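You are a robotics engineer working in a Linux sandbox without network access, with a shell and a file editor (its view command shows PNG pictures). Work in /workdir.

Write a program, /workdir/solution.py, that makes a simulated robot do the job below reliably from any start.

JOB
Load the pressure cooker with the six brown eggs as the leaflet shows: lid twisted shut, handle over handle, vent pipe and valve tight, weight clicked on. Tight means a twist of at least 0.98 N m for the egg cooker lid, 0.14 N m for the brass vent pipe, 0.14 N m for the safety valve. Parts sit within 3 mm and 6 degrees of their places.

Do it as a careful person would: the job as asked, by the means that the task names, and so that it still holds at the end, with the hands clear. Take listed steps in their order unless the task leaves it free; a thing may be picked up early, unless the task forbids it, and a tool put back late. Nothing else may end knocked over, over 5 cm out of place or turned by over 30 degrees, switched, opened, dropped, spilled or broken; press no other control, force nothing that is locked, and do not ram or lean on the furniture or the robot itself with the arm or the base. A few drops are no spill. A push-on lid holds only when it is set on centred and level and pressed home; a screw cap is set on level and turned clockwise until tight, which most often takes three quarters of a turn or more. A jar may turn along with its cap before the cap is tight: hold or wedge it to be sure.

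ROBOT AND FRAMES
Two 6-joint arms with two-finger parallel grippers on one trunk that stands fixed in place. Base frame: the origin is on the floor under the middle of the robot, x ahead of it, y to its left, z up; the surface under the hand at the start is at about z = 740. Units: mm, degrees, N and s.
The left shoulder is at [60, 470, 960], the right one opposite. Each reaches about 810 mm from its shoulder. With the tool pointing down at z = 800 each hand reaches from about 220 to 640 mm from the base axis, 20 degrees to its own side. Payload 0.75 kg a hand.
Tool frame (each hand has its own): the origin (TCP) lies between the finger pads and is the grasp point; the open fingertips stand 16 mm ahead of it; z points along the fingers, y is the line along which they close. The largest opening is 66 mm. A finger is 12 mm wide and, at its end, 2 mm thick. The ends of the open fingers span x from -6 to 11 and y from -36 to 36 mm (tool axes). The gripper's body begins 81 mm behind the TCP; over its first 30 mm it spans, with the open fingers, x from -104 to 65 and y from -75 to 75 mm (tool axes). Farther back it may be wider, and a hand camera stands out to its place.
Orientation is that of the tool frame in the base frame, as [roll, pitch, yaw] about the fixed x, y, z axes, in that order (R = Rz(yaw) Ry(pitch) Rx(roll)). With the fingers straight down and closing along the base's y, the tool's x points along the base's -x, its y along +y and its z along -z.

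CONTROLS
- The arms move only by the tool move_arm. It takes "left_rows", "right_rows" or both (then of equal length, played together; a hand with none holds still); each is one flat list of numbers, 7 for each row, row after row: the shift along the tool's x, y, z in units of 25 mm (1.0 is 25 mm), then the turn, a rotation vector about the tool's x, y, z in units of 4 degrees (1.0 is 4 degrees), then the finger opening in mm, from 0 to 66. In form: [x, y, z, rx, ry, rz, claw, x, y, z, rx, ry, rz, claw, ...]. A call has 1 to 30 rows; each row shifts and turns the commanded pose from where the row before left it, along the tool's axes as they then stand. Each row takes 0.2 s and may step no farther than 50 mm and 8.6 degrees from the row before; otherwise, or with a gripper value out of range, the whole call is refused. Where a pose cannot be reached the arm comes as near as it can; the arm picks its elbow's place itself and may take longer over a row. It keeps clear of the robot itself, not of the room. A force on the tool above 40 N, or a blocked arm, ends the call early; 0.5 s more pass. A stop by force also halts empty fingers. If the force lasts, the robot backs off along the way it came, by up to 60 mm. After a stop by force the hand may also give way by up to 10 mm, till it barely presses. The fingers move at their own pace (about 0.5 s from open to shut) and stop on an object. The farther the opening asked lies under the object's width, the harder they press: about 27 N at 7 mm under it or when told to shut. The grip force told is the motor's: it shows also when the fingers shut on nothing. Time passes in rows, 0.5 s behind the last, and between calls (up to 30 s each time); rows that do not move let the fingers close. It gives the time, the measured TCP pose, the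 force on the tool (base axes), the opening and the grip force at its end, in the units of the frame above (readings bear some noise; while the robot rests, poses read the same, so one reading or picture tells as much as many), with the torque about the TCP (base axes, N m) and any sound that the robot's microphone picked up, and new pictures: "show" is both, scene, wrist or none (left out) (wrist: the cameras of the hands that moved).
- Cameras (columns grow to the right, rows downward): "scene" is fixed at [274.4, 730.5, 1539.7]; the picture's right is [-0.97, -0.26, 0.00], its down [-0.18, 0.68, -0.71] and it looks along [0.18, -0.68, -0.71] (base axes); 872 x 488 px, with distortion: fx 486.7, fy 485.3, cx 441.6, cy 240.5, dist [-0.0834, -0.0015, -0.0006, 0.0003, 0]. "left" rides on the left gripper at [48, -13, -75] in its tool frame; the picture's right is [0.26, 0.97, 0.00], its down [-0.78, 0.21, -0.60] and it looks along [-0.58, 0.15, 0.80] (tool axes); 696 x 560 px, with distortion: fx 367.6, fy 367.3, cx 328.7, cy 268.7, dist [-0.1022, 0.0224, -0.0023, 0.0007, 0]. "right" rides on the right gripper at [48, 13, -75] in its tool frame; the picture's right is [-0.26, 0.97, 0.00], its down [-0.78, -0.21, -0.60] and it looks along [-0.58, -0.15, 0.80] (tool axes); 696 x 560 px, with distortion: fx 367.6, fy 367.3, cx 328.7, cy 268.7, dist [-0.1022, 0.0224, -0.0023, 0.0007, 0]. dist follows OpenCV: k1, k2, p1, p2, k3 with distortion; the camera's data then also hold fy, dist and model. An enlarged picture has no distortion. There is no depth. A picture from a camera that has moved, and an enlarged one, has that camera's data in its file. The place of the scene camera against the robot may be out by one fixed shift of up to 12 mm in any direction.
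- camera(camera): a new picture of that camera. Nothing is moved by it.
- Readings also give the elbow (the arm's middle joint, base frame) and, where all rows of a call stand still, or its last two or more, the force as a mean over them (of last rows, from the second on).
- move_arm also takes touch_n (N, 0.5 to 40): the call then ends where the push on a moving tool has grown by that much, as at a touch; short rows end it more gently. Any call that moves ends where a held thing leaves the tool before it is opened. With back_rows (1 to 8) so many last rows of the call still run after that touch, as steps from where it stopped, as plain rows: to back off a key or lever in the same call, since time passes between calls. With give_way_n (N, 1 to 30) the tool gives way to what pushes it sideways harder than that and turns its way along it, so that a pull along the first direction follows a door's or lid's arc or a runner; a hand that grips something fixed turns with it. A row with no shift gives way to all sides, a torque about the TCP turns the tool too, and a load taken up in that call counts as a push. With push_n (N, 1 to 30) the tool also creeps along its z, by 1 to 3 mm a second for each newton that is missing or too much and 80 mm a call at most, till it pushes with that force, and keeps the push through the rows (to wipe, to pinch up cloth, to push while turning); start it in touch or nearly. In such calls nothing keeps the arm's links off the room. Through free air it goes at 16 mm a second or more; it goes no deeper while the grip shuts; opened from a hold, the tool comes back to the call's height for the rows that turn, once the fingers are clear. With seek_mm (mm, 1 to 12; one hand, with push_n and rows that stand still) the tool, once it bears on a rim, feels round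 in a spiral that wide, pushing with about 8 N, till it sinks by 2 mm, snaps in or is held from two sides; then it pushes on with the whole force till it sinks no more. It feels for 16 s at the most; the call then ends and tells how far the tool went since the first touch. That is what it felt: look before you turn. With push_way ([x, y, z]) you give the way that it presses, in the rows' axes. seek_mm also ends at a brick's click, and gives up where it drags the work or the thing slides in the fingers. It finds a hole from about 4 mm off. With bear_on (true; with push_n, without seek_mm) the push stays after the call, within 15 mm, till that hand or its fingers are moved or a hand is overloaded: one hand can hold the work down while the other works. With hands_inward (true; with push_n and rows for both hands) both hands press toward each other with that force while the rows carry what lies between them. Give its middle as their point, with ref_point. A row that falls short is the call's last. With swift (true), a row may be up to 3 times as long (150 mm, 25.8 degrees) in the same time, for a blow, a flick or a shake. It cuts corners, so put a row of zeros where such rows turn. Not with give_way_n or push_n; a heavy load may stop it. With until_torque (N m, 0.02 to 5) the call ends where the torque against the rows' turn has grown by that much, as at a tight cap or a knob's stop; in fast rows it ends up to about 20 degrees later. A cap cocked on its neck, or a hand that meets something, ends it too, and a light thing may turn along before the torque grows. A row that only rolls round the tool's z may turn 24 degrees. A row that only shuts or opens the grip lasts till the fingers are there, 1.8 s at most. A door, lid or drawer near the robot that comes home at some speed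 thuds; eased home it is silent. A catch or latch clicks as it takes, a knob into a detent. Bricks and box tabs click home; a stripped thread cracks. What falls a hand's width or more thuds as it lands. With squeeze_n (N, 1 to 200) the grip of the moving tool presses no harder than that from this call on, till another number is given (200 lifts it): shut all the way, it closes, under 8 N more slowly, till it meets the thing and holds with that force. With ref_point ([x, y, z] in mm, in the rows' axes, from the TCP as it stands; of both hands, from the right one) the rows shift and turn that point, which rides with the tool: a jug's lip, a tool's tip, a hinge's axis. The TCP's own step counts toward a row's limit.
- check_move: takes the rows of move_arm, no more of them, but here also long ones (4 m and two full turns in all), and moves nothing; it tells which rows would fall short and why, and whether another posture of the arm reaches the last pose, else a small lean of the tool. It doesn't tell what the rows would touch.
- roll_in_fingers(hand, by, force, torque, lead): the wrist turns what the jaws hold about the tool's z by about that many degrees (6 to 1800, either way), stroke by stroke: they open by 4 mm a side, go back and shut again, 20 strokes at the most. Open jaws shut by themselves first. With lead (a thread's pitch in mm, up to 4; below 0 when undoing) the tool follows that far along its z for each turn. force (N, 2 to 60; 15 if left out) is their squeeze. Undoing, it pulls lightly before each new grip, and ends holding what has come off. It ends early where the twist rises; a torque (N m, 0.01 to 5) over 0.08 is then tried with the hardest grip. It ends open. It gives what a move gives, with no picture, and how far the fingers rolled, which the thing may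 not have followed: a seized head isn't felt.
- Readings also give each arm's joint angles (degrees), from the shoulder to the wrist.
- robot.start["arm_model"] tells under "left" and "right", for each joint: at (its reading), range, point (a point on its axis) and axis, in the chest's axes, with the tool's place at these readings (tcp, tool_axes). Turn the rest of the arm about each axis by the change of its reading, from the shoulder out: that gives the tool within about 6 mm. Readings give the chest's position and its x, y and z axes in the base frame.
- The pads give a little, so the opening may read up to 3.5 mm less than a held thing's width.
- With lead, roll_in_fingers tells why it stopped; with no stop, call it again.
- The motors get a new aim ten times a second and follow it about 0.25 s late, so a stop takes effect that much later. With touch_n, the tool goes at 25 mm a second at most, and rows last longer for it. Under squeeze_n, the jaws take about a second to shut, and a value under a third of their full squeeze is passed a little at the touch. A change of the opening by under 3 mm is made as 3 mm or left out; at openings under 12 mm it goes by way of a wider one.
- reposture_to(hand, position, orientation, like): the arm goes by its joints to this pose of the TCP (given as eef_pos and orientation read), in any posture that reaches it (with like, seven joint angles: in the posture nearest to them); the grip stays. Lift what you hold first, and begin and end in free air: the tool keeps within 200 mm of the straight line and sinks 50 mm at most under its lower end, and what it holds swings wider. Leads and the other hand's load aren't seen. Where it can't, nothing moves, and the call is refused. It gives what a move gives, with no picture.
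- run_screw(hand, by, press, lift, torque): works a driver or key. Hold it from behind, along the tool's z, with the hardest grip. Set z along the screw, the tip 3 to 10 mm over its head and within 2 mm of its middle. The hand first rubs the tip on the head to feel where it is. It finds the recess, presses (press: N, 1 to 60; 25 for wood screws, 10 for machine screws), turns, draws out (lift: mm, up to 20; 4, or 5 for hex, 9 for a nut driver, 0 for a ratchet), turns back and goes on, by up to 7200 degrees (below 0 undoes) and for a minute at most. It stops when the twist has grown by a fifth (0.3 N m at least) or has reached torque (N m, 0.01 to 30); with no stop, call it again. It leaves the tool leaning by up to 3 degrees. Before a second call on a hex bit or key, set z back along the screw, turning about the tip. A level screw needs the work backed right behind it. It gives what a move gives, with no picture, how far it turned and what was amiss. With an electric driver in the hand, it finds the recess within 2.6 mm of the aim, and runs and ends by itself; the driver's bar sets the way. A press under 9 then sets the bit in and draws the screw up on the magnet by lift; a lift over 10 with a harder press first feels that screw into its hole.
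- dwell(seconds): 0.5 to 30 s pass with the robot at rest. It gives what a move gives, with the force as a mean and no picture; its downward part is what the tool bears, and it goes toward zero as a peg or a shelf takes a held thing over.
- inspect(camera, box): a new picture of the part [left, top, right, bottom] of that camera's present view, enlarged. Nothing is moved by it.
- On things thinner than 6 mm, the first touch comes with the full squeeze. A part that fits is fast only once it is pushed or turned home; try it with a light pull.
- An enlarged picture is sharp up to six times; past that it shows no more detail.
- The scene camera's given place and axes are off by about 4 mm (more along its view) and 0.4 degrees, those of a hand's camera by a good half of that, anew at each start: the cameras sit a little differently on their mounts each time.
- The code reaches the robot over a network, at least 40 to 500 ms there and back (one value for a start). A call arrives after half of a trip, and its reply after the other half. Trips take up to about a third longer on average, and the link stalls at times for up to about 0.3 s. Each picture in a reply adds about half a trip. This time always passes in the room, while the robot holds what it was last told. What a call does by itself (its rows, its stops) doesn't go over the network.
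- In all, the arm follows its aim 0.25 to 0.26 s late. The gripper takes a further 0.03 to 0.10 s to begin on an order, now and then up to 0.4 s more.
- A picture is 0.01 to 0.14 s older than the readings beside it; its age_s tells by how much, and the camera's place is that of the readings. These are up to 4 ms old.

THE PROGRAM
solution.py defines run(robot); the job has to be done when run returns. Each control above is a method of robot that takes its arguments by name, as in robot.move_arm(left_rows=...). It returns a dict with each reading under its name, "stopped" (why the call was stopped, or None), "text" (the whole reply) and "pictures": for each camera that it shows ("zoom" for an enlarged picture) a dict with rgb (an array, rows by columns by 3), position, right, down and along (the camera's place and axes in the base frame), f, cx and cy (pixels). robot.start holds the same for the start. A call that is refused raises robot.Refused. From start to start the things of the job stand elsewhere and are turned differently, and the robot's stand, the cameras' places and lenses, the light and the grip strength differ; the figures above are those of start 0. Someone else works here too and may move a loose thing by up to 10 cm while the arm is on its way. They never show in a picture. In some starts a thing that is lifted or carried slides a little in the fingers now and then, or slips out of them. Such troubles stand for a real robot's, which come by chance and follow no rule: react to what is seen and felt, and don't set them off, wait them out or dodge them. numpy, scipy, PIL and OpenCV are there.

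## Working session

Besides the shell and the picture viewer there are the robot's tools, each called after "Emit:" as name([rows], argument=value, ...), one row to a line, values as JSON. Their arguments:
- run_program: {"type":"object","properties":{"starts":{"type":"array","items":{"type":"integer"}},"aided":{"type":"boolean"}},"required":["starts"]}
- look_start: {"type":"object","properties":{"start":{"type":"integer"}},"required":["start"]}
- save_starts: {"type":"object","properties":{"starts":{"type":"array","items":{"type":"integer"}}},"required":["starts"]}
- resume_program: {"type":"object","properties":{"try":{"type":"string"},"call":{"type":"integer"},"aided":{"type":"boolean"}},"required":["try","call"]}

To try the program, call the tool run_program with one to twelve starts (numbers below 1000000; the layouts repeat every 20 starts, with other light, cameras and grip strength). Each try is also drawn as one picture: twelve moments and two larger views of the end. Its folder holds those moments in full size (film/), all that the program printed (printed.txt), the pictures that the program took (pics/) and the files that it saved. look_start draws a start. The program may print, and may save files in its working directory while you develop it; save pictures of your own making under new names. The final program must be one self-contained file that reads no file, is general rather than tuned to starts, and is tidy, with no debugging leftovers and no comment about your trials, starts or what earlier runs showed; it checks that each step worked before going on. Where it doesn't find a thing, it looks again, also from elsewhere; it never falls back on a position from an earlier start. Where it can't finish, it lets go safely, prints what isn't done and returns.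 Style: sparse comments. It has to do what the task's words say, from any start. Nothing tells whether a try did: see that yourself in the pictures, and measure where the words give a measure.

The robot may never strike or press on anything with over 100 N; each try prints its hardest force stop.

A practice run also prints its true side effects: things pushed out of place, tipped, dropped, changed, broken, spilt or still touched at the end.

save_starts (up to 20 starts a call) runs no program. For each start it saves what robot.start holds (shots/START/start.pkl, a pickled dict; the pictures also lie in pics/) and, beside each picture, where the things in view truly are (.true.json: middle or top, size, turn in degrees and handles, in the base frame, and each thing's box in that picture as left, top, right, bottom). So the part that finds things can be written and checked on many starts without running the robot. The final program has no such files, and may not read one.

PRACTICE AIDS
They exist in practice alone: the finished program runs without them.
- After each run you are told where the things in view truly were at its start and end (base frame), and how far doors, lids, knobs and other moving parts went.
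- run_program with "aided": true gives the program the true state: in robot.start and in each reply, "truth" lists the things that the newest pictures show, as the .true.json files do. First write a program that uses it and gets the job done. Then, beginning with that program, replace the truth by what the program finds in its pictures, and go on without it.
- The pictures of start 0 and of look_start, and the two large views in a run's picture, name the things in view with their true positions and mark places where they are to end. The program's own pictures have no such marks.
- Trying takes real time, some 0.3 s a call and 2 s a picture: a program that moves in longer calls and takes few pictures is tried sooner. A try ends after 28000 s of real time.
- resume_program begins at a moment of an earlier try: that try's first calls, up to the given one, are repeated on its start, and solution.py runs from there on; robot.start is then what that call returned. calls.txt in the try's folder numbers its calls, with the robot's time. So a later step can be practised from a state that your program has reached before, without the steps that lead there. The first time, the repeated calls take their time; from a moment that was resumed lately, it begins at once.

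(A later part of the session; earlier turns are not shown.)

```bash
cd /workdir; ls; cat build.py; wc -l src/*.py; cat dbg.py; cat solution.py
```

```text
__pycache__
ba.pkl
ba.py
ba2.pkl
ba2.py
build.py
core.py
crop.py
crop2.py
dbg.py
dev.py
final.py
fing.pkl
fing.py
fm.py
geo.py
jl.py
jt.py
mont.py
old_sol031.py
pics
runs
shapefit.py
shots
solution.py
src
src_ctx5
start0
t1.py
t10.py
t2.py
t3.py
t4.py
t5.py
t6.py
t7.py
t8.py
t9.py
import glob,sys
s=''.join(open(f).read() for f in sorted(glob.glob('/workdir/src/*.py')))
open('/workdir/core.py','w').write(s)
open('/workdir/final.py','w').write(''.join(l for l in s.splitlines(True) if not l.rstrip().endswith('# dev')))
  119 src/a_base.py
  149 src/b_shapes.py
   86 src/c_picture.py
  313 src/d_world.py
  315 src/e_arm.py
  334 src/f_cell.py
  416 src/g_job.py
    4 src/z_run.py
 1736 total
"""development hooks: logging, drawing, checkpoints"""
import sys, os, io, time, pickle, numpy as np, cv2
sys.path.insert(0,'/workdir')
import core
from core import *
np.set_printoptions(suppress=True,precision=1,linewidth=220)
SHAPES=['POT','RACK','LID','EGG','PIPE','VALVE','WEIGHT','STAND']
class D: notes=True; jl=[]; n=0; calls=0; im=None; cell=None; verbose=True; robot=None; truth={}; draw=True; save=True; out='.'; lines=[]
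class Pk(pickle.Pickler):
    def persistent_id(s,o):
        if isinstance(o,(Spy,Fake)): return ('robot',)
        if isinstance(o,Picture): return ('none',)
        if isinstance(o,list):
            for n in SHAPES:
                if o is getattr(core,n): return ('shape',n)
        if isinstance(o,Solid):
            for n in SHAPES:
                for i,p in enumerate(getattr(core,n)):
                    if o is p: return ('piece',n,i)
class Un(pickle.Unpickler):
    def persistent_load(s,p):
        if p[0]=='robot': return D.robot
        if p[0]=='none': return None
        return getattr(core,p[1]) if p[0]=='shape' else getattr(core,p[1])[min(p[2],len(getattr(core,p[1]))-1)]
def dump(o,f):
    with open(f,'wb') as h: Pk(h).dump(o)
def load(f):
    with open(f,'rb') as h: return Un(h).load()
def true_pose(t):
    n=t['name']; c=np.array(t['centre'],float); a=t['yaw']+270; z=t['foot_top_z'][0]
    if 'pot' in n: return 'pot',np.r_[(c-48.5*heading(a))[:2],z],a
    if 'lid' in n: return 'lid',np.r_[(c-58.5*heading(a))[:2],z],a
    if 'rack' in n: return 'rack',np.r_[c[:2],z],t['yaw']
    if 'egg' in n: return 'egg',c,0
    if 'pipe' in n: return 'vent pipe',np.r_[c[:2],z+8],0
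    if 'valve' in n: return 'safety valve',np.r_[c[:2],z+8],t['yaw']
    if 'weight' in n: return 'weight',np.r_[c[:2],z],0
    return None,None,None
class Fake:
    def __init__(s,reply): s.reply=reply
    def camera(s,**k): return s.reply
class Spy:
    def __init__(s,robot): s.r=robot; s.start=robot.start; s.Refused=robot.Refused
    def __getattr__(s,name):
        f=getattr(s.r,name)
        def call(**k):
            r=f(**k); D.calls+=1
            extra=[l for l in r.get('text','').split('\n') if l and not l.startswith(('left_','right_','chest','clock')) and 'joints allow a turn' not in l]
            if name!='camera' and (extra or r.get('stopped')): print(f'   [{D.calls}] {name}',{a:b for a,b in k.items() if 'rows' not in a},'|',r.get('stopped'),'|',' / '.join(extra)[:400])
            if name=='camera' and k['camera']!='scene':
                flush(); D.n+=1; D.last=r
                if D.save: dump((D.cell,k['camera'],r),f'look{D.n:03d}.pkl')
                print(f'  look {D.n} [{D.calls}] {k["camera"]} at',getattr(D.cell,k['camera']).place)
            if name=='inspect' and D.cell.view is not None and 'Arm.enlargement' in str(sys._getframe(1).f_code.co_qualname):
                flush(); D.n+=1; dump((D.cell,k['camera'],r),f'look{D.n:03d}.pkl'); print(f'  look {D.n} [{D.calls}] zoom {k}')
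            if 'truth' in r: D.truth=r['truth']
            return r
        return call
def flush():
    if D.im is not None: cv2.imwrite(f'{D.out}/look{D.n:03d}.jpg',D.im,[1,88])
    D.im=None
    if D.lines and D.verbose: print('     '+'; '.join(D.lines))
    D.lines=[]
def report(w,kind,arm,thing,pic,fit,ok):
    if D.im is None and D.draw: D.im=cv2.resize(pic.rgb[:,:,::-1],None,fx=1.5,fy=1.5,interpolation=cv2.INTER_CUBIC)
    if not fit.count or thing.name=='fingers' and ok and fit.surprise<1: return
    seen,match=fit_last[id(fit)] if id(fit) in fit_last else w.last
    px=(pic.pixels(seen)+.5)*1.5-.5
    if D.draw and (ok or kind=='track'):
        for p,m in zip(px,match): cv2.circle(D.im,tuple(np.rint(p*4).astype(int)),5,((0,255,0) if m else (255,0,0)) if ok else (0,0,255),-1,cv2.LINE_AA,2)
        cv2.putText(D.im,f'{thing.name[:5]} {fit.share:.2f}/{fit.surprise:.0f}',tuple(np.clip(px.mean(0),10,1100).astype(int)),0,.45,(255,255,0) if ok else (0,0,255),1,cv2.LINE_AA)
    st=w.state; w.state=fit.state; p=thing.local if thing.carried else thing.pose; w.state=st
    txt=f'{"" if kind=="track" else "S:"}{"" if ok else "NO "}{thing.name} {fit.share:.2f}/{fit.surprise:.0f}/{fit.count}'
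    if thing.name!='fingers' and (not thing.name.startswith('egg') or kind!='track' or thing.carried): txt+=f' {p[:3,3]}'+(f' {bearing(p[:3,0])%thing.period:.1f}' if thing.period else '')+(f' t{tilt(p):.1f}' if tilt(p)>.6 else '')
    if kind=='tumbled': txt+=f' axis {p[:3,2].round(2).tolist()} merits {sorted([round(float(m),2) for m,_ in w.fitted])[::-1][:5]}'
    if ok or kind!='search' or fit.share>.35: D.lines.append(txt)
fit_last={}
_fit=World.fit
def fit(w,*a,**k):
    r=_fit(w,*a,**k)
    if len(fit_last)>50: 
        for key in list(fit_last)[:30]: del fit_last[key]
    if r.count: fit_last[id(r)]=w.last
    return r
World.fit=fit; World.report=report
def status(c,truth=None):
    flush()
    T=[true_pose(t) for t in (truth or [])]
    for t in c.world.present():
        line=f'   {t.name:13s}{t.place} yaw {t.yaw%(t.period or 360):.1f} tilt {tilt(t.pose):.1f}'
        m=[(norm(p-t.place),p,a) for n,p,a in T if n and t.name.startswith(n)]
        if m: _,p,a=min(m,key=lambda x:x[0]); line+=f'  err {t.place-p}'+(f' {wrap(t.yaw-a,t.period):.1f}' if t.period else '')
        print(line)
    for a in(c.left,c.right): print('  ',a.side,'off',c.world.state[a.offset].round(2).tolist(),'sd',np.sqrt(np.diag(c.world.cover)[a.offset]).round(2).tolist(),'seat',c.world.state[a.seat])
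_follow=Arm.follow
def follow(a,path,touch=None,**k):
    flush(); q0=a.q.copy(); d0=a.drift.copy()
    try: return _follow(a,path,touch,**k)
    finally:
        cmd=a.solve(a.command,a.q)
        if cmd is not None:
            D.jl.append(dict(n=D.calls,side=a.side,q0=q0,q=a.q.copy(),path=np.array(path),cmd=cmd,slack=a.slack.copy(),drift=d0,F=a.force,M=a.moment,load=a.load and a.load.name,touch=touch,J=a.forward(a.q)[1]))
        print(f'   [{D.calls}] {a.side[0]} n{len(path)} at {a.place} lag {getattr(a,"lag",0)} F {a.force} M {a.moment.round(2).tolist()} gap {a.gap}'+('' if touch is None else f' supp {a.support:.1f}'))
Arm.follow=follow
_fingers=Arm.fingers
def fingers(a,o,*r,**k):
    flush(); _fingers(a,o,*r,**k); print(f'   [{D.calls}] {a.side[0]} fingers {o} {k} gap {a.gap} force {a.reply[a.side+"_gripper_force"]} at {a.place}')
Arm.fingers=fingers
OUT=sys.stdout
def say(*a): print(*a); print(*a,file=OUT)
def truth(c,names=None):
    r=D.robot.camera(camera='scene'); flush()
    for t in r.get('truth',[]):
        n,p,a=true_pose(t)
        if n and (not names or n in names): print('   TRUTH',n,p,a%360,'tilt',t['tilt'],t['foot_top_z'],{k:v for k,v in t.items() if k not in('name','centre','size','yaw','tilt','foot_top_z','box')})
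def note(c,tag,thing):
    flush(); line=f'   NOTE {tag}: {thing.name} est {thing.place} yaw {thing.yaw%360:.1f} tilt {tilt(thing.pose):.1f} {np.degrees(thing.pose[:2,2])}'
    if D.truth and D.notes:
        r=D.robot.camera(camera='scene'); T=[(norm(p-thing.place),p,a,t) for t in r['truth'] for n,p,a in [true_pose(t)] if n and thing.name.startswith(n)]
        if T: _,p,a,t=min(T,key=lambda x:x[0]); line+=f' | true {p} yaw {a%360:.0f} tilt {t["tilt"]} z {t["foot_top_z"]} '+str({k:v for k,v in t.items() if k not in('name','centre','size','yaw','tilt','foot_top_z','box')} or '')
    print(line)
Cell.note=note
def main(robot,f,cls,resume=None):
    import contextlib,traceback
    global OUT; OUT=sys.stdout
    with open('log.txt','w') as h, contextlib.redirect_stdout(h):
        t=time.time()
        try: f(begin(robot,cls,resume))
        except Exception: flush(); say(traceback.format_exc()[-700:])
        pickle.dump(D.jl,open('jl.pkl','wb')); D.jl=[]
        flush(); say(f'calls {D.calls} looks {D.n} cpu {time.process_time():.0f} wall {time.time()-t:.0f}')
def begin(robot,cls=None,resume=None):
    D.robot=Spy(robot); D.truth=robot.start.get('truth'); D.n=0; D.calls=0; D.im=None; D.lines=[]
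    if resume: D.cell,D.calls,D.n=load(resume)
    else: D.cell=cls(D.robot)
    return D.cell
def check(name):
    flush(); dump((D.cell,D.calls,D.n),f'ck_{name}.pkl'); print(f'== checkpoint {name} call {D.calls}')
def zoom(c,arm,place,half,name):
    r=D.robot.r.camera(camera=arm.side)['pictures'][arm.side] if not hasattr(D,'cam'+arm.side) else getattr(D,'cam'+arm.side)
    if not hasattr(D,'cam'+arm.side): D.calls+=1; setattr(D,'cam'+arm.side,r)
    p=apply(inverse(arm.camera),place); K=np.array([[r['f'],0,r['cx']],[0,r['fy'],r['cy']],[0,0,1]])
    u,v=cv2.projectPoints(p[None],np.zeros(3),np.zeros(3),K,np.array(r['dist'],float))[0].ravel(); h=half*r['f']/p[2]
    box=[int(max(0,u-h)),int(max(0,v-h)),int(min(695,u+h)),int(min(559,v+h))]
    z=D.robot.inspect(camera=arm.side,box=box); pic=z['pictures']['zoom']
    cv2.imwrite(f'zoom_{name}.png',pic['rgb'][:,:,::-1]); dump((c,arm.side,z),f'zoom_{name}.pkl')
_roll=Arm.roll
def roll(a,deg,*r,**k):
    flush(); q=a.q[5]; ok=_roll(a,deg,*r,**k); cmd=a.solve(a.command,a.q)
    print(f'   [{D.calls}] roll {deg:.0f} {r} {k} ok {ok} turned {q-a.q[5]:.1f} q5 {a.q[5]:.1f} lag5 {cmd[5]-a.q[5]:.2f} M {a.moment.round(2).tolist()} F {a.force} gap {a.gap} grip {a.reply[a.side+"_gripper_force"]} at {a.place} t {a.reply["clock"]}')
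    return ok
Arm.roll=roll

def mark(c,steps):
    c.done=13-len(steps); check(f'{c.done:02d}'); say(f'step {c.done} done at t={c.left.reply["clock"]:.0f}/{c.right.reply["clock"]:.0f} attempt {c.attempt}') if c.attempt or not steps else None
Job.mark=mark; Job.done=0
def loud(*a,**k):
    flush(); print(*a,**k)
    if sys.stdout is not OUT: print(f'[{D.calls}]',*a,**k,file=OUT)
core.print=loud
import sys; sys.path.insert(0,'/workdir')
from dbg import *
def job(c):
    c.survey(); check('survey'); a=c.left
    rng=np.random.default_rng(int(abs(D.robot.start['left_eef_pos'][0])*10))
    for part in (c.pipe,c.valve,c.weight):
        grips=c.collar_grips(part) if part.stand else [down([0,0,7],yaw)@frame([-1.5,0,-17.5]) for yaw in (0,30,-30)]
        c.pick(a,part,grips,40)
        a.go(moved(a.pose,[rng.uniform(10,25),rng.uniform(-10,10),5])@frame(axes=rot([0,0 if part.stand else 40,0])),20)
        a.relax(); a.fingers(40,3) if False else None
        try: a.fingers(40,3); a.send([a.command]*3); raise Mishap('dropped')
        except Mishap: a.held_gap=99
        truth(c,[part.name]); check('drop'+part.name[-4:])
        for k in range(3):
            try: c.recover(); c.retrieve(); break
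            except Mishap as m: say('again',m)
        truth(c,[part.name]); c.note('end',part); say(part.name,'done',D.calls)
def run(robot): main(robot,job,Job)
```

```bash
cd /workdir; cat src/a_base.py src/b_shapes.py src/c_picture.py
```

```text
"""Load the pressure cooker: rack, six eggs, lid, vent pipe, safety valve, weight.

The hand cameras fit edge models of the parts. One Kalman filter holds the parts'
poses together with the arms' joint offsets and camera mounts. Units: mm, degrees.
"""
from collections import namedtuple
from contextlib import suppress
from functools import partial
from itertools import product

import cv2
import numpy as np
from scipy.spatial import ConvexHull
from scipy.spatial.transform import Rotation

UP = np.array([0.0, 0.0, 1.0])
BOARD = 752.0
RED, YELLOW, BLACK = (1, -1, 0), (0, 1, -1), (-1, 0, 0.5)


class Trouble(Exception):
    """A step could not be finished."""


class Mishap(Trouble):
    """Something went wrong that another attempt may put right."""


# ---------------------------------------------------------------- geometry

def rot(vector):
    return cv2.Rodrigues(np.radians(np.asarray(vector, float)))[0]


def frame(place=(0, 0, 0), axes=np.eye(3)):
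    pose = np.eye(4)
    pose[:3, :3], pose[:3, 3] = axes, place
    return pose


def flat(place, yaw=0.0):
    return frame(place, rot(yaw * UP))


def down(place, yaw, lean=0.0):
    """Tool pointing down with its -x along yaw; lean swings the tip towards yaw."""
    return frame(place, rot(yaw * UP) @ rot([0, 180 - lean, 0]))


def moved(pose, shift):
    return frame(pose[:3, 3] + shift, pose[:3, :3])


def nudged(pose, twist):
    return frame(pose[:3, 3] + twist[:3], rot(twist[3:]) @ pose[:3, :3])


def turned(pose, centre, vector):
    return frame(centre, rot(vector)) @ moved(pose, -np.asarray(centre))


def between(start, end):
    turn = Rotation.from_matrix(end[:3, :3] @ start[:3, :3].T).as_rotvec(degrees=True)
    return np.r_[end[:3, 3] - start[:3, 3], turn]


def apply(pose, points):
    return np.asarray(points, float) @ pose[:3, :3].T + pose[:3, 3]


def lever(offset):
    """Refers a twist to a point that lies `offset` farther on."""
    matrix = np.eye(6)
    matrix[:3, 3:] = np.radians(np.cross(np.eye(3), offset)).T
    return matrix


def both(axes):
    return np.kron(np.eye(2), axes)


def heading(angle):
    return np.array([np.cos(np.radians(angle)), np.sin(np.radians(angle)), 0.0])


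def bearing(vector):
    return np.degrees(np.arctan2(vector[1], vector[0]))


def wrap(angle, period=360):
    return (angle + period / 2) % period - period / 2


def tilt(pose):
    return np.degrees(np.arccos(min(1.0, abs(pose[2, 2]))))


def slant(pose):
    """Like tilt, but 180 for what is upside down."""
    return tilt(pose) if pose[2, 2] > 0 else 180 - tilt(pose)


def grid(half, step):
    line = np.arange(-(half // step), half // step + 1) * step
    return np.stack([*np.meshgrid(line, line), np.zeros((len(line),) * 2)], -1).reshape(-1, 3)


def span(vector):
    return float(np.hypot(vector[0], vector[1]))


def within_table(place):
    return 260 < place[0] < 740 and abs(place[1]) < 560


inverse = np.linalg.inv
norm = np.linalg.norm


# ---------------------------------------------------------------- shapes

class Solid:
    """Convex piece of a part; `centred` pieces look the same at every yaw."""

    def __init__(self, points, centred=False, drawn=True):
        self.points, self.centred, self.drawn = points, centred, drawn
        hull = ConvexHull(points)
        self.faces = hull.equations
        self.planes = self.faces[np.unique(self.faces.round(3), axis=0, return_index=True)[1]]
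        face, corner = np.nonzero(hull.neighbors > np.arange(len(self.faces))[:, None])
        self.sides = face, hull.neighbors[face, corner]
        self.ends = [points[hull.simplices[face, (corner + k) % 3]] for k in (1, 2)]
        self.sharp = (self.faces[face, :3] * self.faces[self.sides[1], :3]).sum(1) < 0.55
        self.middle = (points.min(0) + points.max(0)) / 2
        self.radius = norm(points - self.middle, axis=1).max()

    def edges(self, eye):
        front = self.faces[:, :3] @ eye + self.faces[:, 3] > 0
        one, other = front[self.sides[0]], front[self.sides[1]]
        shown = ((one != other) | (self.sharp & one)) & self.drawn
        return self.ends[0][shown], self.ends[1][shown]

    def hides(self, eye, points):
        rays = points - eye
        near = norm(np.cross(rays, self.middle - eye), axis=1) < self.radius * norm(rays, axis=1)
        rate = rays[near] @ self.planes[:, :3].T + 1e-12
        cross = -(self.planes[:, :3] @ eye + self.planes[:, 3] + 0.25) / rate
        near[near] = (np.where(rate < 0, cross, 0).max(1, initial=0)
                      < np.where(rate > 0, cross, 1).min(1, initial=1))
        return near

    def distance(self, points):
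        return (points @ self.planes[:, :3].T + self.planes[:, 3]).max(1)


class Vessel(Solid):
    """A piece of the pot, whose inside shows through the mouth."""

    def hides(self, eye, points):
        mouth = points + (eye - points) * ((POT_TOP + 0.1 - points[:, 2]) / (eye[2] - points[:, 2]))[:, None]
        inside = np.maximum(norm(mouth[:, :2], axis=1), norm(points[:, :2], axis=1)) < POT_MOUTH + 0.1
        return super().hides(eye, points) & ~(inside & (eye[2] > POT_TOP))

    def distance(self, points):
        return np.maximum(super().distance(points), POT_MOUTH - norm(points[:, :2], axis=1))


class Wire:
    """An edge that hides nothing, such as the lip of a hole."""

    def __init__(self, points, centred=False, closed=True):
        self.centred = centred
        self.ends = (points, np.roll(points, -1, 0)) if closed else (points[:-1], points[1:])

    def edges(self, eye):
        return self.ends


def lathe(profile, sides=40, at=(0, 0, 0)):
    ring = np.array([heading(a) for a in np.arange(sides) * 360 / sides])
    return np.vstack([r * ring + z * UP + at for r, z in profile])


def bar(x0, x1, half_width, z0, z1, fillet=3.5):
    middle = np.array([x0 + x1, 0, z0 + z1]) / 2
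    half = np.array([(x1 - x0) / 2, half_width, (z1 - z0) / 2]) - fillet
    octant = np.array([heading(a) * np.cos(b) + UP * np.sin(b)
                       for a in (0, 30, 60, 90) for b in np.radians([0, 30, 60])] + [UP])
    return np.vstack([middle + np.array([x, y, z]) * (half + fillet * octant)
                      for x in (1, -1) for y in (1, -1) for z in (1, -1)])


POT_TOP, POT_MOUTH = 100.0, 93.0
FLOOR, PLATE, HOLE_RING, KNOB_TOP = 4.0, 18.0, 58.0, 90.0
LID_SEAT, BOSS_TOP, STUD, PIPE_TOP, STAND_TOP = 90.0, 37.7, 8.0, 34.0, 12.0
CENTRE_BOSS, VALVE_BOSS = np.array([[0, 0, BOSS_TOP], [-58.5, 0, BOSS_TOP]])
EGG_RISE = np.linspace(-1.45, 1.45, 21)

# Origins lie on each part's axis: at the foot, but at the egg's middle and under
# the collars of pipe and valve. Handles point along x.
POT = [Vessel(lathe([(101.7, POT_TOP), (101.7, 97)], 96), True),
       Wire(lathe([(POT_MOUTH, POT_TOP + 0.3)], 96), True),
       Vessel(lathe([(94.5, 98), (94.5, 5), (93, 1.5), (90, 0)], 96), True),
       Solid(bar(95, 225, 14, 67, 83)), Solid(bar(-128.5, -93, 29.5, 77, 87))]
RACK = [Solid(lathe([(88, PLATE), (88, PLATE - 2)], 96), True),
        Solid(lathe([(8.7, KNOB_TOP), (10.2, 89.3), (10.8, 87.7), (10.8, 73)]), True),
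        Solid(lathe([(4, PLATE), (4, 73)], 12), True, drawn=False),
        *[Wire(lathe([(16.7, PLATE + 0.1)], at=HOLE_RING * heading(a))) for a in range(0, 360, 60)]]
LID = [Solid(lathe([(108, 0), (108, 11.4), (90, 19.5), (60, 27), (30, 30)], 96), True),
       Solid(lathe([(11, 28), (11, BOSS_TOP)]), True), Wire(lathe([(5.1, BOSS_TOP + 0.1)]), True),
       Solid(lathe([(12, -13.5), (12, 0)], at=VALVE_BOSS)), Wire(lathe([(5.9, 0.1)], at=VALVE_BOSS)),
       Solid(bar(49, 138, 13.3, 30, 53)), Solid(bar(108, 225, 14, 14, 36))]
EGG = [Solid(lathe(zip(21.5 * np.cos(EGG_RISE) * (1 - 0.07 * np.sin(EGG_RISE)), 28 * np.sin(EGG_RISE)), 32), True)]
PIPE = [Solid(lathe([(11.65, 0), (11.65, 12)]), True), Solid(lathe([(4, -STUD), (4, 0)], 24), True),
        Solid(lathe([(4.15, 12), (4.15, 29.5), (2.9, PIPE_TOP)], 24), True)]
VALVE = [Solid(lathe([(13.6, 0), (13.6, 14)], 6)), Solid(lathe([(5, -STUD), (5, 0)], 24), True),
         Solid(lathe([(4.1, 14), (4.1, 16)], 24), True)]
WEIGHT = [Solid(lathe([(14, 0), (14, 23)]), True), Solid(lathe([(14, 23), (14, 27.8), (9, 36)]), True),
          Wire(lathe([(4.7, -0.1)]), True)]
STAND = [Solid(lathe([(13.5, -STAND_TOP), (13.5, 0)]), True), Wire(lathe([(5.5, 0.1)]), True)]
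WAYS_UP = [rot(yaw * UP) @ rot([0, angle, 0]) for angle in range(0, 181, 15)
           for yaw in np.linspace(0, 360, max(1, round(26 * np.sin(np.radians(angle)))), False)]

# One finger, with y counted outwards from the opening: its outline as the hand's
# camera sees it, and the pieces that block the view.
FINGER_EDGES = np.array([[(13.3, 13.1, -8.9), (8.2, 2.5, 16.2)], [(6.9, 0.2, 17.5), (-0.8, 0, 17.1)],
                         [(-2.6, 0.25, 14.6), (-19.2, 4.75, -32.5)]])
FINGER_BULK = [np.array([(7.9, 0, 17.6), (7.9, 1.9, 17.6), (-1.7, 0, 17.1), (-32, 8, -68), (-30, 80, -68),
                         (19, 6, -45), (14.5, 16, -15)]),
               np.array([(x, y, z) for x, z in ((14, -22), (18, -28), (19, -40), (-20, -55), (0, -22))
                         for y in (7, 42)], float)]


def on_finger(points, side, gap):
    return (points + [0, gap / 2, 0]) * [1, side, 1]


def hand_points(gap):
    """Points that outline the gripper, for keeping it clear of things."""
    finger = np.array([(x, y, 17.6 - back) for back in range(0, 96, 6)
                       for x in np.linspace(max(-1.7 - 0.35 * back, -27), min(7.9 + 0.24 * back, 24), 3)
                       for y in (0.1 * back, min(2 + 0.42 * back, 7 + 0.3 * back, 30))])
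    rail = [(x, y, -81) for x in (-25, 25) for y in range(-75, 76, 25)]
    cameras = [(x, y, -78) for x in (-104, -78, -52, 45, 65) for y in (-28, 0, 28)]
    return np.vstack([on_finger(finger, 1, gap), on_finger(finger, -1, gap), rail, cameras])


def outline(shape, eye, spacing):
    """The edges seen from `eye`: points, tangents, which of them are centred, and the angle between them."""
    ends = [piece.edges(eye) for piece in shape]
    owner = np.concatenate([np.full(len(a), k) for k, (a, _) in enumerate(ends)])
    start, end = (np.vstack(e) for e in zip(*ends))
    along, rays = end - start, (start + end) / 2 - eye
    lengths = norm(np.cross(along, rays), axis=1) / (rays ** 2).sum(1) + 1e-12
    total = np.r_[0, np.cumsum(lengths)]
    spacing = min(spacing, total[-1] / 70)
    marks = np.arange(0, total[-1], spacing)
    edge = np.minimum(np.searchsorted(total, marks, 'right') - 1, len(lengths) - 1)
    points = start[edge] + along[edge] * ((marks - total[edge]) / lengths[edge])[:, None]
    shown = np.ones(len(points), bool)
    for k, piece in enumerate(shape):
        if isinstance(piece, Solid):
            shown &= ~piece.hides(eye, points) | (owner[edge] == k)
    edge = edge[shown]
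    centred = np.array([piece.centred for piece in shape])[owner[edge]]
    return points[shown], along[edge] / norm(along[edge], axis=1)[:, None], centred, spacing


# ---------------------------------------------------------------- pictures

class Picture:
    """An undistorted hand-camera picture with its edges. Points are in camera axes."""

    PAD, BINS = 50, 12

    def __init__(self, data):
        height, width = data['rgb'].shape[:2]
        lens = np.array([[data['f'], 0, data['cx']], [0, data.get('fy', data['f']), data['cy']], [0, 0, 1]])
        self.focal, self.centre = data['f'], lens[:2, 2] + self.PAD
        self.size = np.array([width, height]) + 2 * self.PAD
        ideal = np.array([[self.focal, 0, self.centre[0]], [0, self.focal, self.centre[1]], [0, 0, 1]])
        u, v = cv2.initUndistortRectifyMap(lens, np.array(data.get('dist', np.zeros(5)), float), None,
                                           ideal, tuple(self.size), cv2.CV_32FC1)
        self.rgb = cv2.remap(np.ascontiguousarray(data['rgb'], np.uint8), u, v, cv2.INTER_CUBIC,
                             borderMode=cv2.BORDER_REPLICATE)
        self.open = (u > 3) & (v > 3) & (u < width - 4) & (v < height - 4)
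        self.open[[0, -1]] = self.open[:, [0, -1]] = False

        smooth = cv2.GaussianBlur(self.rgb.astype(np.float32), (0, 0), 0.8)
        self.tone = 100 * np.log(smooth + 0.3 * smooth[self.open].mean())
        soft = cv2.GaussianBlur(self.tone, (0, 0), 0.7)
        dx, dy = cv2.Sobel(soft, -1, 1, 0) / 8, cv2.Sobel(soft, -1, 0, 1) / 8
        xx, yy, xy = (dx * dx).sum(2), (dy * dy).sum(2), (dx * dy).sum(2)
        strength = np.sqrt((xx + yy + np.hypot(xx - yy, 2 * xy)) / 2)
        angle = np.arctan2(2 * xy, xx - yy) / 2
        self.faint = max(1.3, 2.2 * np.percentile(strength[self.open], 35))
        slopes = [(40 * strength * part(angle)).astype(np.int16) for part in (np.cos, np.sin)]
        edges = cv2.Canny(*slopes, 40 * self.faint, 70 * self.faint, L2gradient=True) > 0
        self.apart = np.array([
            cv2.distanceTransform(np.uint8(~edges | (np.abs(wrap(np.degrees(angle) - k * 180 / self.BINS, 180)) > 17)),
                                  cv2.DIST_L2, 3) for k in range(self.BINS)])

    def block(self, points):
        blocked = cv2.fillConvexPoly(np.zeros(self.open.shape, np.uint8),
                                     cv2.convexHull(self.pixels(points).astype(np.int32)), 1)
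        self.open &= cv2.dilate(blocked, np.ones((9, 9), np.uint8)) == 0

    def pixels(self, points):
        return np.clip(points[..., :2] / np.maximum(points[..., 2:], 1) * self.focal + self.centre, -4000, 4000)

    def cells(self, pixels):
        column, row = np.moveaxis(np.clip(np.rint(pixels).astype(int), 0, self.size - 1), -1, 0)
        return row, column

    def shows(self, points):
        return self.open[self.cells(self.pixels(points))] & (points[..., 2] > 15)

    def normals(self, points, tangents):
        along = self.pixels(points + 0.1 * tangents) - self.pixels(points)
        return along[:, ::-1] * [1, -1] / (norm(along, axis=1)[:, None] + 1e-9)

    def closeness(self, points, normals, reach):
        """1 on an edge that runs the same way, 0 from `reach` pixels off, nan where unseen."""
        bins = np.rint(np.arctan2(normals[:, 1], normals[:, 0]) / np.pi * self.BINS).astype(int) % self.BINS
        cells = self.cells(self.pixels(points))
        return np.where(self.open[cells], np.maximum(0, 1 - self.apart[(bins, *cells)] / reach), np.nan)

    def offsets(self, points, normals, reach):
        """Distance along each normal to the likeliest edge, nan where there is none."""
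        steps = np.arange(-reach - 1, reach + 1.1, 0.5)
        line = self.pixels(points)[:, None] + normals[:, None] * steps[:, None]
        aside = normals[:, None, ::-1] * [1, -1]
        profile = sum(cv2.remap(self.tone, (line + k * aside).astype(np.float32), None, cv2.INTER_LINEAR)
                      for k in (-1.5, 0, 1.5)) / 3
        slope = norm(profile[:, 2:] - profile[:, :-2], axis=2)
        before, here, after, steps = slope[:, :-2], slope[:, 1:-1], slope[:, 2:], steps[2:-2]
        merit = ((here >= before) & (here > after) & (here > self.faint)) * np.minimum(here, 6 * self.faint)
        merit = merit * np.exp(-(steps / reach) ** 2)
        best = np.arange(len(points)), merit.argmax(1)
        bend = np.minimum(before[best] - 2 * here[best] + after[best], -1e-6)
        return np.where(merit[best] > 0, steps[best[1]] + (before[best] - after[best]) / bend / 4, np.nan)

    def patches(self, tint, angle):
        """Rays to the patches about `angle` wide that stand out in a colour, the clearest first."""
        size, mask = angle * self.focal, np.float32(self.open)
        level = self.tone @ np.float32(tint) * mask
        inner, outer = (cv2.GaussianBlur(level, (0, 0), s) / (cv2.GaussianBlur(mask, (0, 0), s) + 1e-3)
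                        for s in (size / 4, size))
        contrast = (inner - outer) * mask
        row, column = np.nonzero((contrast == cv2.dilate(contrast, np.ones((int(2 * size),) * 2))) & (contrast > 5))
        self.contrast = np.sort(contrast[row, column])[::-1]  # dev
        order = np.argsort(-contrast[row, column])
        return np.c_[(np.c_[column, row] - self.centre) / self.focal, np.ones(len(row))][order]
```

```bash
cd /workdir; cat src/d_world.py
```

```text
# ---------------------------------------------------------------- the estimate

class Fit(namedtuple('Fit', 'share surprise count whole state cover')):
    """Share of the visible edge points that match, share of the thing in view, and the estimate it gives."""

    def merit(self):
        return self.share - self.surprise / 150


class Thing:
    """A part with its estimated pose: in the base frame, or relative to the hand or part that holds it."""

    def __init__(self, world, name, shape, rest=0.0, period=0, tint=None, width=0.0, squeeze=200, heft=0.3):
        self.world, self.name, self.shape, self.rest = world, name, shape, rest
        self.period, self.tint, self.width, self.squeeze, self.heft = period, tint, width, squeeze, heft
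        self.home, self.stand = None, None
        self.slot = world.add(np.ones(6))
        self.base, self.holder, self.shown, self.watched = None, None, True, True
        self.solids = [piece for piece in shape if isinstance(piece, Solid)]
        self.radius = self.solids[0].radius if self.solids else 60.0
        world.things.append(self)

    def put(self, pose, shift, turn, rise=0.4, lean=0.2, holder=None):
        self.base, self.holder = inverse(holder.pose) @ pose if holder else pose, holder
        self.world.reset(self.slot, [shift, shift, rise, lean, lean, turn])

    def disturb(self, scale=1.0):
        """Allows for the thing, and what it rests on, having moved a little."""
        if self.carried:
            self.world.loosen(self.slot, scale * np.array([3, 1, 5, 3, 6, 3]))
        elif self.holder:
            self.world.loosen(self.slot, scale * np.array([1, 1, 1, 0.5, 0.5, 4]))
            self.holder.disturb(scale)
        else:
            self.world.loosen(self.slot, scale * np.array([4, 4, 0, 0, 0, 3]))

    @property
    def carried(self):
        return isinstance(self.holder, Arm)

    @property
    def fallen(self):
        return bool(self.tint) and not self.holder and slant(self.pose) > 10

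    @property
    def waist(self):
        return self.solids[0].middle + 1.5 * UP

    @property
    def local(self):
        return nudged(self.base, self.world.state[self.slot])

    @property
    def pose(self):
        return self.holder.pose @ self.local if self.holder else self.local

    @property
    def place(self):
        return self.pose[:3, 3]

    @property
    def yaw(self):
        return bearing(self.pose[:3, 0])

    def linked(self):
        """The pose, and how it depends on the filter's state."""
        link = np.zeros((6, len(self.world.state)))
        link[:, self.slot] = np.eye(6)
        if not self.holder:
            return self.local, link
        hand, hand_link = self.holder.linked()
        pose = hand @ self.local
        return pose, both(hand[:3, :3]) @ link + lever(pose[:3, 3] - hand[:3, 3]) @ hand_link

    def heights(self):
        heights = apply(self.pose, np.vstack([solid.points for solid in self.solids]))[:, 2]
        return heights.min(), heights.max()

    def distance(self, points):
        points = apply(inverse(self.pose), points)
        return np.min([solid.distance(points) for solid in self.solids], axis=0)


class World:
    """Kalman filter over the arms' errors and the things' poses, fed by edge fits."""

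    SPACING = 7

    def __init__(self):
        self.state, self.cover, self.things = np.zeros(0), np.zeros((0, 0)), []
        self.scatter = self.add(np.ones(6))

    def add(self, deviations):
        slot = slice(len(self.state), len(self.state) + 6)
        self.state, self.cover = np.pad(self.state, (0, 6)), np.pad(self.cover, (0, 6))
        self.reset(slot, deviations)
        return slot

    def reset(self, slot, deviations, keep=0.0):
        self.state[slot] *= keep
        self.cover[slot] *= keep
        self.cover[:, slot] *= keep
        self.loosen(slot, np.sqrt(1 - keep ** 2) * np.array(deviations, float))

    def loosen(self, slot, deviations):
        self.cover[slot, slot] += np.diag(np.array(deviations, float) ** 2)

    def present(self):
        return [thing for thing in self.things if thing.base is not None and thing.shown]

    def relative(self, arm, thing):
        """Pose of the thing in the camera, and how its twist depends on the state."""
        (hand, hand_link), (pose, link), seat = arm.linked(), thing.linked(), arm.camera_seat()
        link = both(hand[:3, :3].T) @ (link - lever(pose[:3, 3] - hand[:3, 3]) @ hand_link)
        in_hand = inverse(hand) @ pose
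        link[:, arm.seat] = -lever(in_hand[:3, 3] - seat[:3, 3])
        link = both(seat[:3, :3].T) @ link
        link[:, self.scatter] = np.eye(6)
        return nudged(inverse(seat) @ in_hand, self.state[self.scatter]), link

    def edges(self, arm, thing, picture):
        """The thing's edge points in its own axes: tangents, which of them show, which tell its yaw, weight."""
        eye, pose = arm.camera[:3, 3], thing.pose
        points, tangents, centred, spacing = outline(thing.shape, apply(inverse(pose), eye), self.SPACING / picture.focal)
        shown = np.ones(len(points), bool)
        for other in self.present():
            if other is not thing:
                back = inverse(other.pose)
                there, eye_there = apply(back @ pose, points), apply(back, eye)
                for solid in other.solids:
                    shown &= ~solid.hides(eye_there, there)
        return points, tangents, shown, ~centred, spacing * picture.focal / self.SPACING

    def fit(self, arm, thing, picture, guess=None):
        """Fits the thing's edges, starting from the pose `guess`. The estimate stays as it is."""
        self.reset(self.scatter, np.zeros(6))
        ray = self.relative(arm, thing)[0][:3, 3]
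        self.loosen(self.scatter, [0.15 + norm(ray) / 1500] * 3 + [0.25] * 3)
        self.cover[:3, :3] += np.outer(ray, ray) * (0.002 + 0.3 * norm(ray) / picture.focal / thing.radius) ** 2
        prior, result = self.state.copy(), Fit(0.0, 0.0, 0, 0.0, None, None)
        if guess is not None:
            self.state[thing.slot] = between(thing.base, inverse(thing.holder.pose) @ guess if thing.holder else guess)
        for step, reach in enumerate((6, 4, 3, 2, 2)):
            pose, link = self.relative(arm, thing)
            if step % 2 == 0:
                points, tangents, free, telling, weight = self.edges(arm, thing, picture)
            seen = apply(pose, points)
            shown = free & picture.shows(seen)
            if shown.sum() < 20:
                break
            seen = seen[shown]
            normals = picture.normals(seen, tangents[shown] @ pose[:3, :3].T)
            offsets = picture.offsets(seen, normals, reach)
            weights = weight * np.nan_to_num(1 / (1 + (offsets / (0.4 + reach / 4)) ** 2) ** 2)
            slope = np.c_[normals, -(normals * seen[:, :2]).sum(1) / seen[:, 2]] * picture.focal / seen[:, 2:]
            slope = np.c_[slope, np.radians(np.cross(seen - pose[:3, 3], slope))]
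            information = slope.T * weights @ slope
            pull = slope.T @ (weights * np.nan_to_num(offsets)) + information @ link @ (self.state - prior)
            spread = link @ self.cover @ link.T
            blend = inverse(np.eye(6) + information @ spread)
            gain = self.cover @ link.T @ blend
            self.state = prior + gain @ pull
        else:
            match = (np.abs(offsets) < 1.3) & (picture.closeness(seen, normals, 2.5) > 0)
            self.last = seen, match  # dev
            share, whole = match.sum() / (len(match) + 6), shown.mean()
            if thing.period:
                whole = min(whole, shown[telling].mean())
                share = min(share, (match[telling[shown]].sum() + 8) / (telling[shown].sum() + 8) + 0.1)
            result = Fit(share, blend @ pull @ spread @ blend @ pull, len(match), whole, self.state,
                         self.cover - gain @ information @ link @ self.cover)
        self.state = prior
        return result

    @staticmethod
    def rate(view, thing, picture, pose, shifts, turns=(0,), any_yaw=False):
        """How well the outline lies on the picture's edges, for each turn and shift from `pose`."""
        points, tangents, keep, _ = outline(thing.shape, inverse(view @ pose)[:3, 3], 10 / picture.focal)
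        if any_yaw and thing.radius > 50:
            keep |= keep.sum() < 25
            points, tangents = points[keep][::1 + keep.sum() // 120], tangents[keep][::1 + keep.sum() // 120]
        rates = []
        for angle in turns:
            seen_pose = view @ pose @ flat([0, 0, 0], angle)
            seen = apply(seen_pose, points)
            near = picture.closeness(seen + (shifts @ view[:3, :3].T)[:, None],
                                     picture.normals(seen, tangents @ seen_pose[:3, :3].T), 4.5)
            rates.append(np.nansum(near, 1) / (0.8 * np.isfinite(near).sum(1) + 0.2 * len(points) + 3))
        return np.array(rates)

    def guesses(self, arm, thing, picture, around, reach, turn, count):
        """Poses near `around` where the thing's outline lies best on the picture's edges."""
        view = inverse(arm.camera)
        rate = partial(self.rate, view, thing, picture)
        found, tile = [], min(reach, 45)
        for block in grid(reach + tile - 1, 2 * tile):
            pose = moved(around, block)
            seen = apply(view, pose[:3, 3])
            if reach > tile and not (within_table(pose[:3, 3]) and span(seen) < 1.4 * seen[2] and norm(seen) < 650):
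                continue
            shifts = grid(tile, min(tile, 2.5 * norm(seen) / picture.focal))
            rates = rate(pose, shifts, any_yaw=turn > 4)[0]
            for _ in range(min(count, 6)):
                best = shifts[rates.argmax()]
                found.append((rates.max(), moved(pose, best)))
                rates[norm(shifts - best, axis=1) < 8] = 0
        found = sorted(found, key=lambda item: -item[0])[:2 * count]
        if thing.period and turn > 1:
            turn, fine = min(turn, thing.period / 2), np.arange(-10, 10.1, 1.25)
            fine, shifts = fine[np.abs(fine) <= turn], grid(2, 2)
            for k, (_, pose) in enumerate(found):
                options = []
                for angle in np.arange(-((turn + 9) // 20), (turn + 9) // 20 + 1) * 20:
                    rates = rate(pose @ flat([0, 0, 0], angle), shifts, fine)
                    i, j = np.unravel_index(rates.argmax(), rates.shape)
                    options.append((rates.max(), moved(pose, shifts[j]) @ flat([0, 0, 0], angle + fine[i])))
                found[k] = max(options, key=lambda item: item[0])
        return [pose for merit, pose in sorted(found, key=lambda item: -item[0])[:count] if merit > 0.15]

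    def accept(self, fit):
        self.state, self.cover = fit.state, (fit.cover + fit.cover.T) / 2

    def best_fit(self, arm, thing, picture):
        """The best fit within the estimate's present doubt."""
        self.reset(self.scatter, np.zeros(6))
        pose, link = self.relative(arm, thing)
        doubt = np.sqrt(np.diag(link @ self.cover @ link.T))
        shift, turn, starts = doubt[:3].max(), doubt[3:].max(), [None]
        blur = shift * picture.focal / norm(pose[:3, 3])
        if blur > 1.5 or thing.period and turn > 0.7:
            for rise in (-2, -1, 0, 1, 2) if thing.carried and blur > 4 else (0,):
                starts += self.guesses(arm, thing, picture, moved(thing.pose, rise * shift * UP),
                                       min(45, 3 * shift + 2), 3 * turn, 1 if rise else 2)
        return max((self.fit(arm, thing, picture, start) for start in starts), key=Fit.merit)

    def track(self, arm, thing, picture, least=0.5):
        """Refines a thing that is about where it should be. Returns whether it was seen, None if hidden."""
        pose = inverse(arm.camera) @ thing.pose
        if not (pose[2, 3] > 0 and norm(pose[:3, 3]) < 350 + 3 * thing.radius):
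            return None
        points, _, free, _, _ = self.edges(arm, thing, picture)
        if (free & picture.shows(apply(pose, points))).sum() < 24:
            return None
        fit = self.best_fit(arm, thing, picture)
        if fit.merit() < 0.72 and thing.shown:
            cover = self.cover.copy()
            thing.disturb()
            wider, self.cover = self.best_fit(arm, thing, picture), cover
            if wider.count >= 40 and wider.merit() > max(0.62, fit.merit() + 0.12):
                fit = wider
        seen = fit.share >= least and fit.surprise < 30
        self.report('track', arm, thing, picture, fit, seen)  # dev
        if seen:
            self.accept(fit)
        return seen

    def search(self, arm, things, picture, around, reach, least=0.6):
        """Looks for things of one kind that stand on the board near `around`. Returns those found."""
        things, found = list(things), []
        around = flat([*around[:2], BOARD + things[0].rest])
        for pose in self.guesses(arm, things[0], picture, around, reach, 180, 2 + 3 * len(things)):
            thing = things[len(found)]
            if any(span(other.place - pose[:3, 3]) < 0.75 * (other.radius + thing.radius)
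                   for other in self.present() if other not in [*things[len(found):], thing.stand] and not other.holder):
                continue
            before = thing.base, thing.holder, self.state.copy(), self.cover.copy()
            thing.put(pose, 50, 20)
            fit = self.fit(arm, thing, picture)
            seen = fit.share >= least and fit.surprise < 30 and fit.whole > 0.5
            self.report('search', arm, thing, picture, fit, seen)  # dev
            if seen:
                self.accept(fit)
                found.append(thing)
                if len(found) == len(things):
                    break
            else:
                thing.base, thing.holder, self.state, self.cover = before
        return found


    def tumbled(self, arm, thing, picture, spot):
        """Looks for a small thing that lies any way up with its middle near `spot`."""
        view, before = inverse(arm.camera), (thing.base, thing.holder, self.state.copy(), self.cover.copy())
        shifts, rated, fitted = grid(thing.radius, 3 * norm(apply(view, spot)) / picture.focal), [], []
        for axes in WAYS_UP:
            for turn in range(0, thing.period or 1, 20):
                pose = frame(spot, axes) @ flat(-thing.solids[0].middle, turn)
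                rates = self.rate(view, thing, picture, pose, shifts)[0]
                rated.append((rates.max(), moved(pose, shifts[rates.argmax()])))
        for _, pose in sorted(rated, key=lambda item: -item[0])[:12]:
            for _ in range(2):
                thing.put(pose, 20, 15, 7, 15)
                fit = self.fit(arm, thing, picture)
                pose = nudged(pose, fit.state[thing.slot]) if fit.count else pose
            fitted.append((fit.merit() * min(1, fit.whole / 0.7), pose))
        merit, pose = max(fitted, key=lambda item: item[0])
        self.fitted = fitted  # dev
        if slant(pose) < 10:
            thing.put(flat(pose[:3, 3], bearing(pose[:3, 0])), 20, 15, 7, 1.5)
        else:
            thing.put(pose, 20, 15, 7, 15)
        fit = self.fit(arm, thing, picture)
        seen = merit > 0.58 and fit.share > 0.5 and all(
            norm(other.place - thing.place) > 30 for other in self.present()
            if other is not thing and other.shape is thing.shape)
        self.report('tumbled', arm, thing, picture, fit, seen)  # dev
        if seen:
            self.accept(fit)
        else:
            thing.base, thing.holder, self.state, self.cover = before
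        return seen
```

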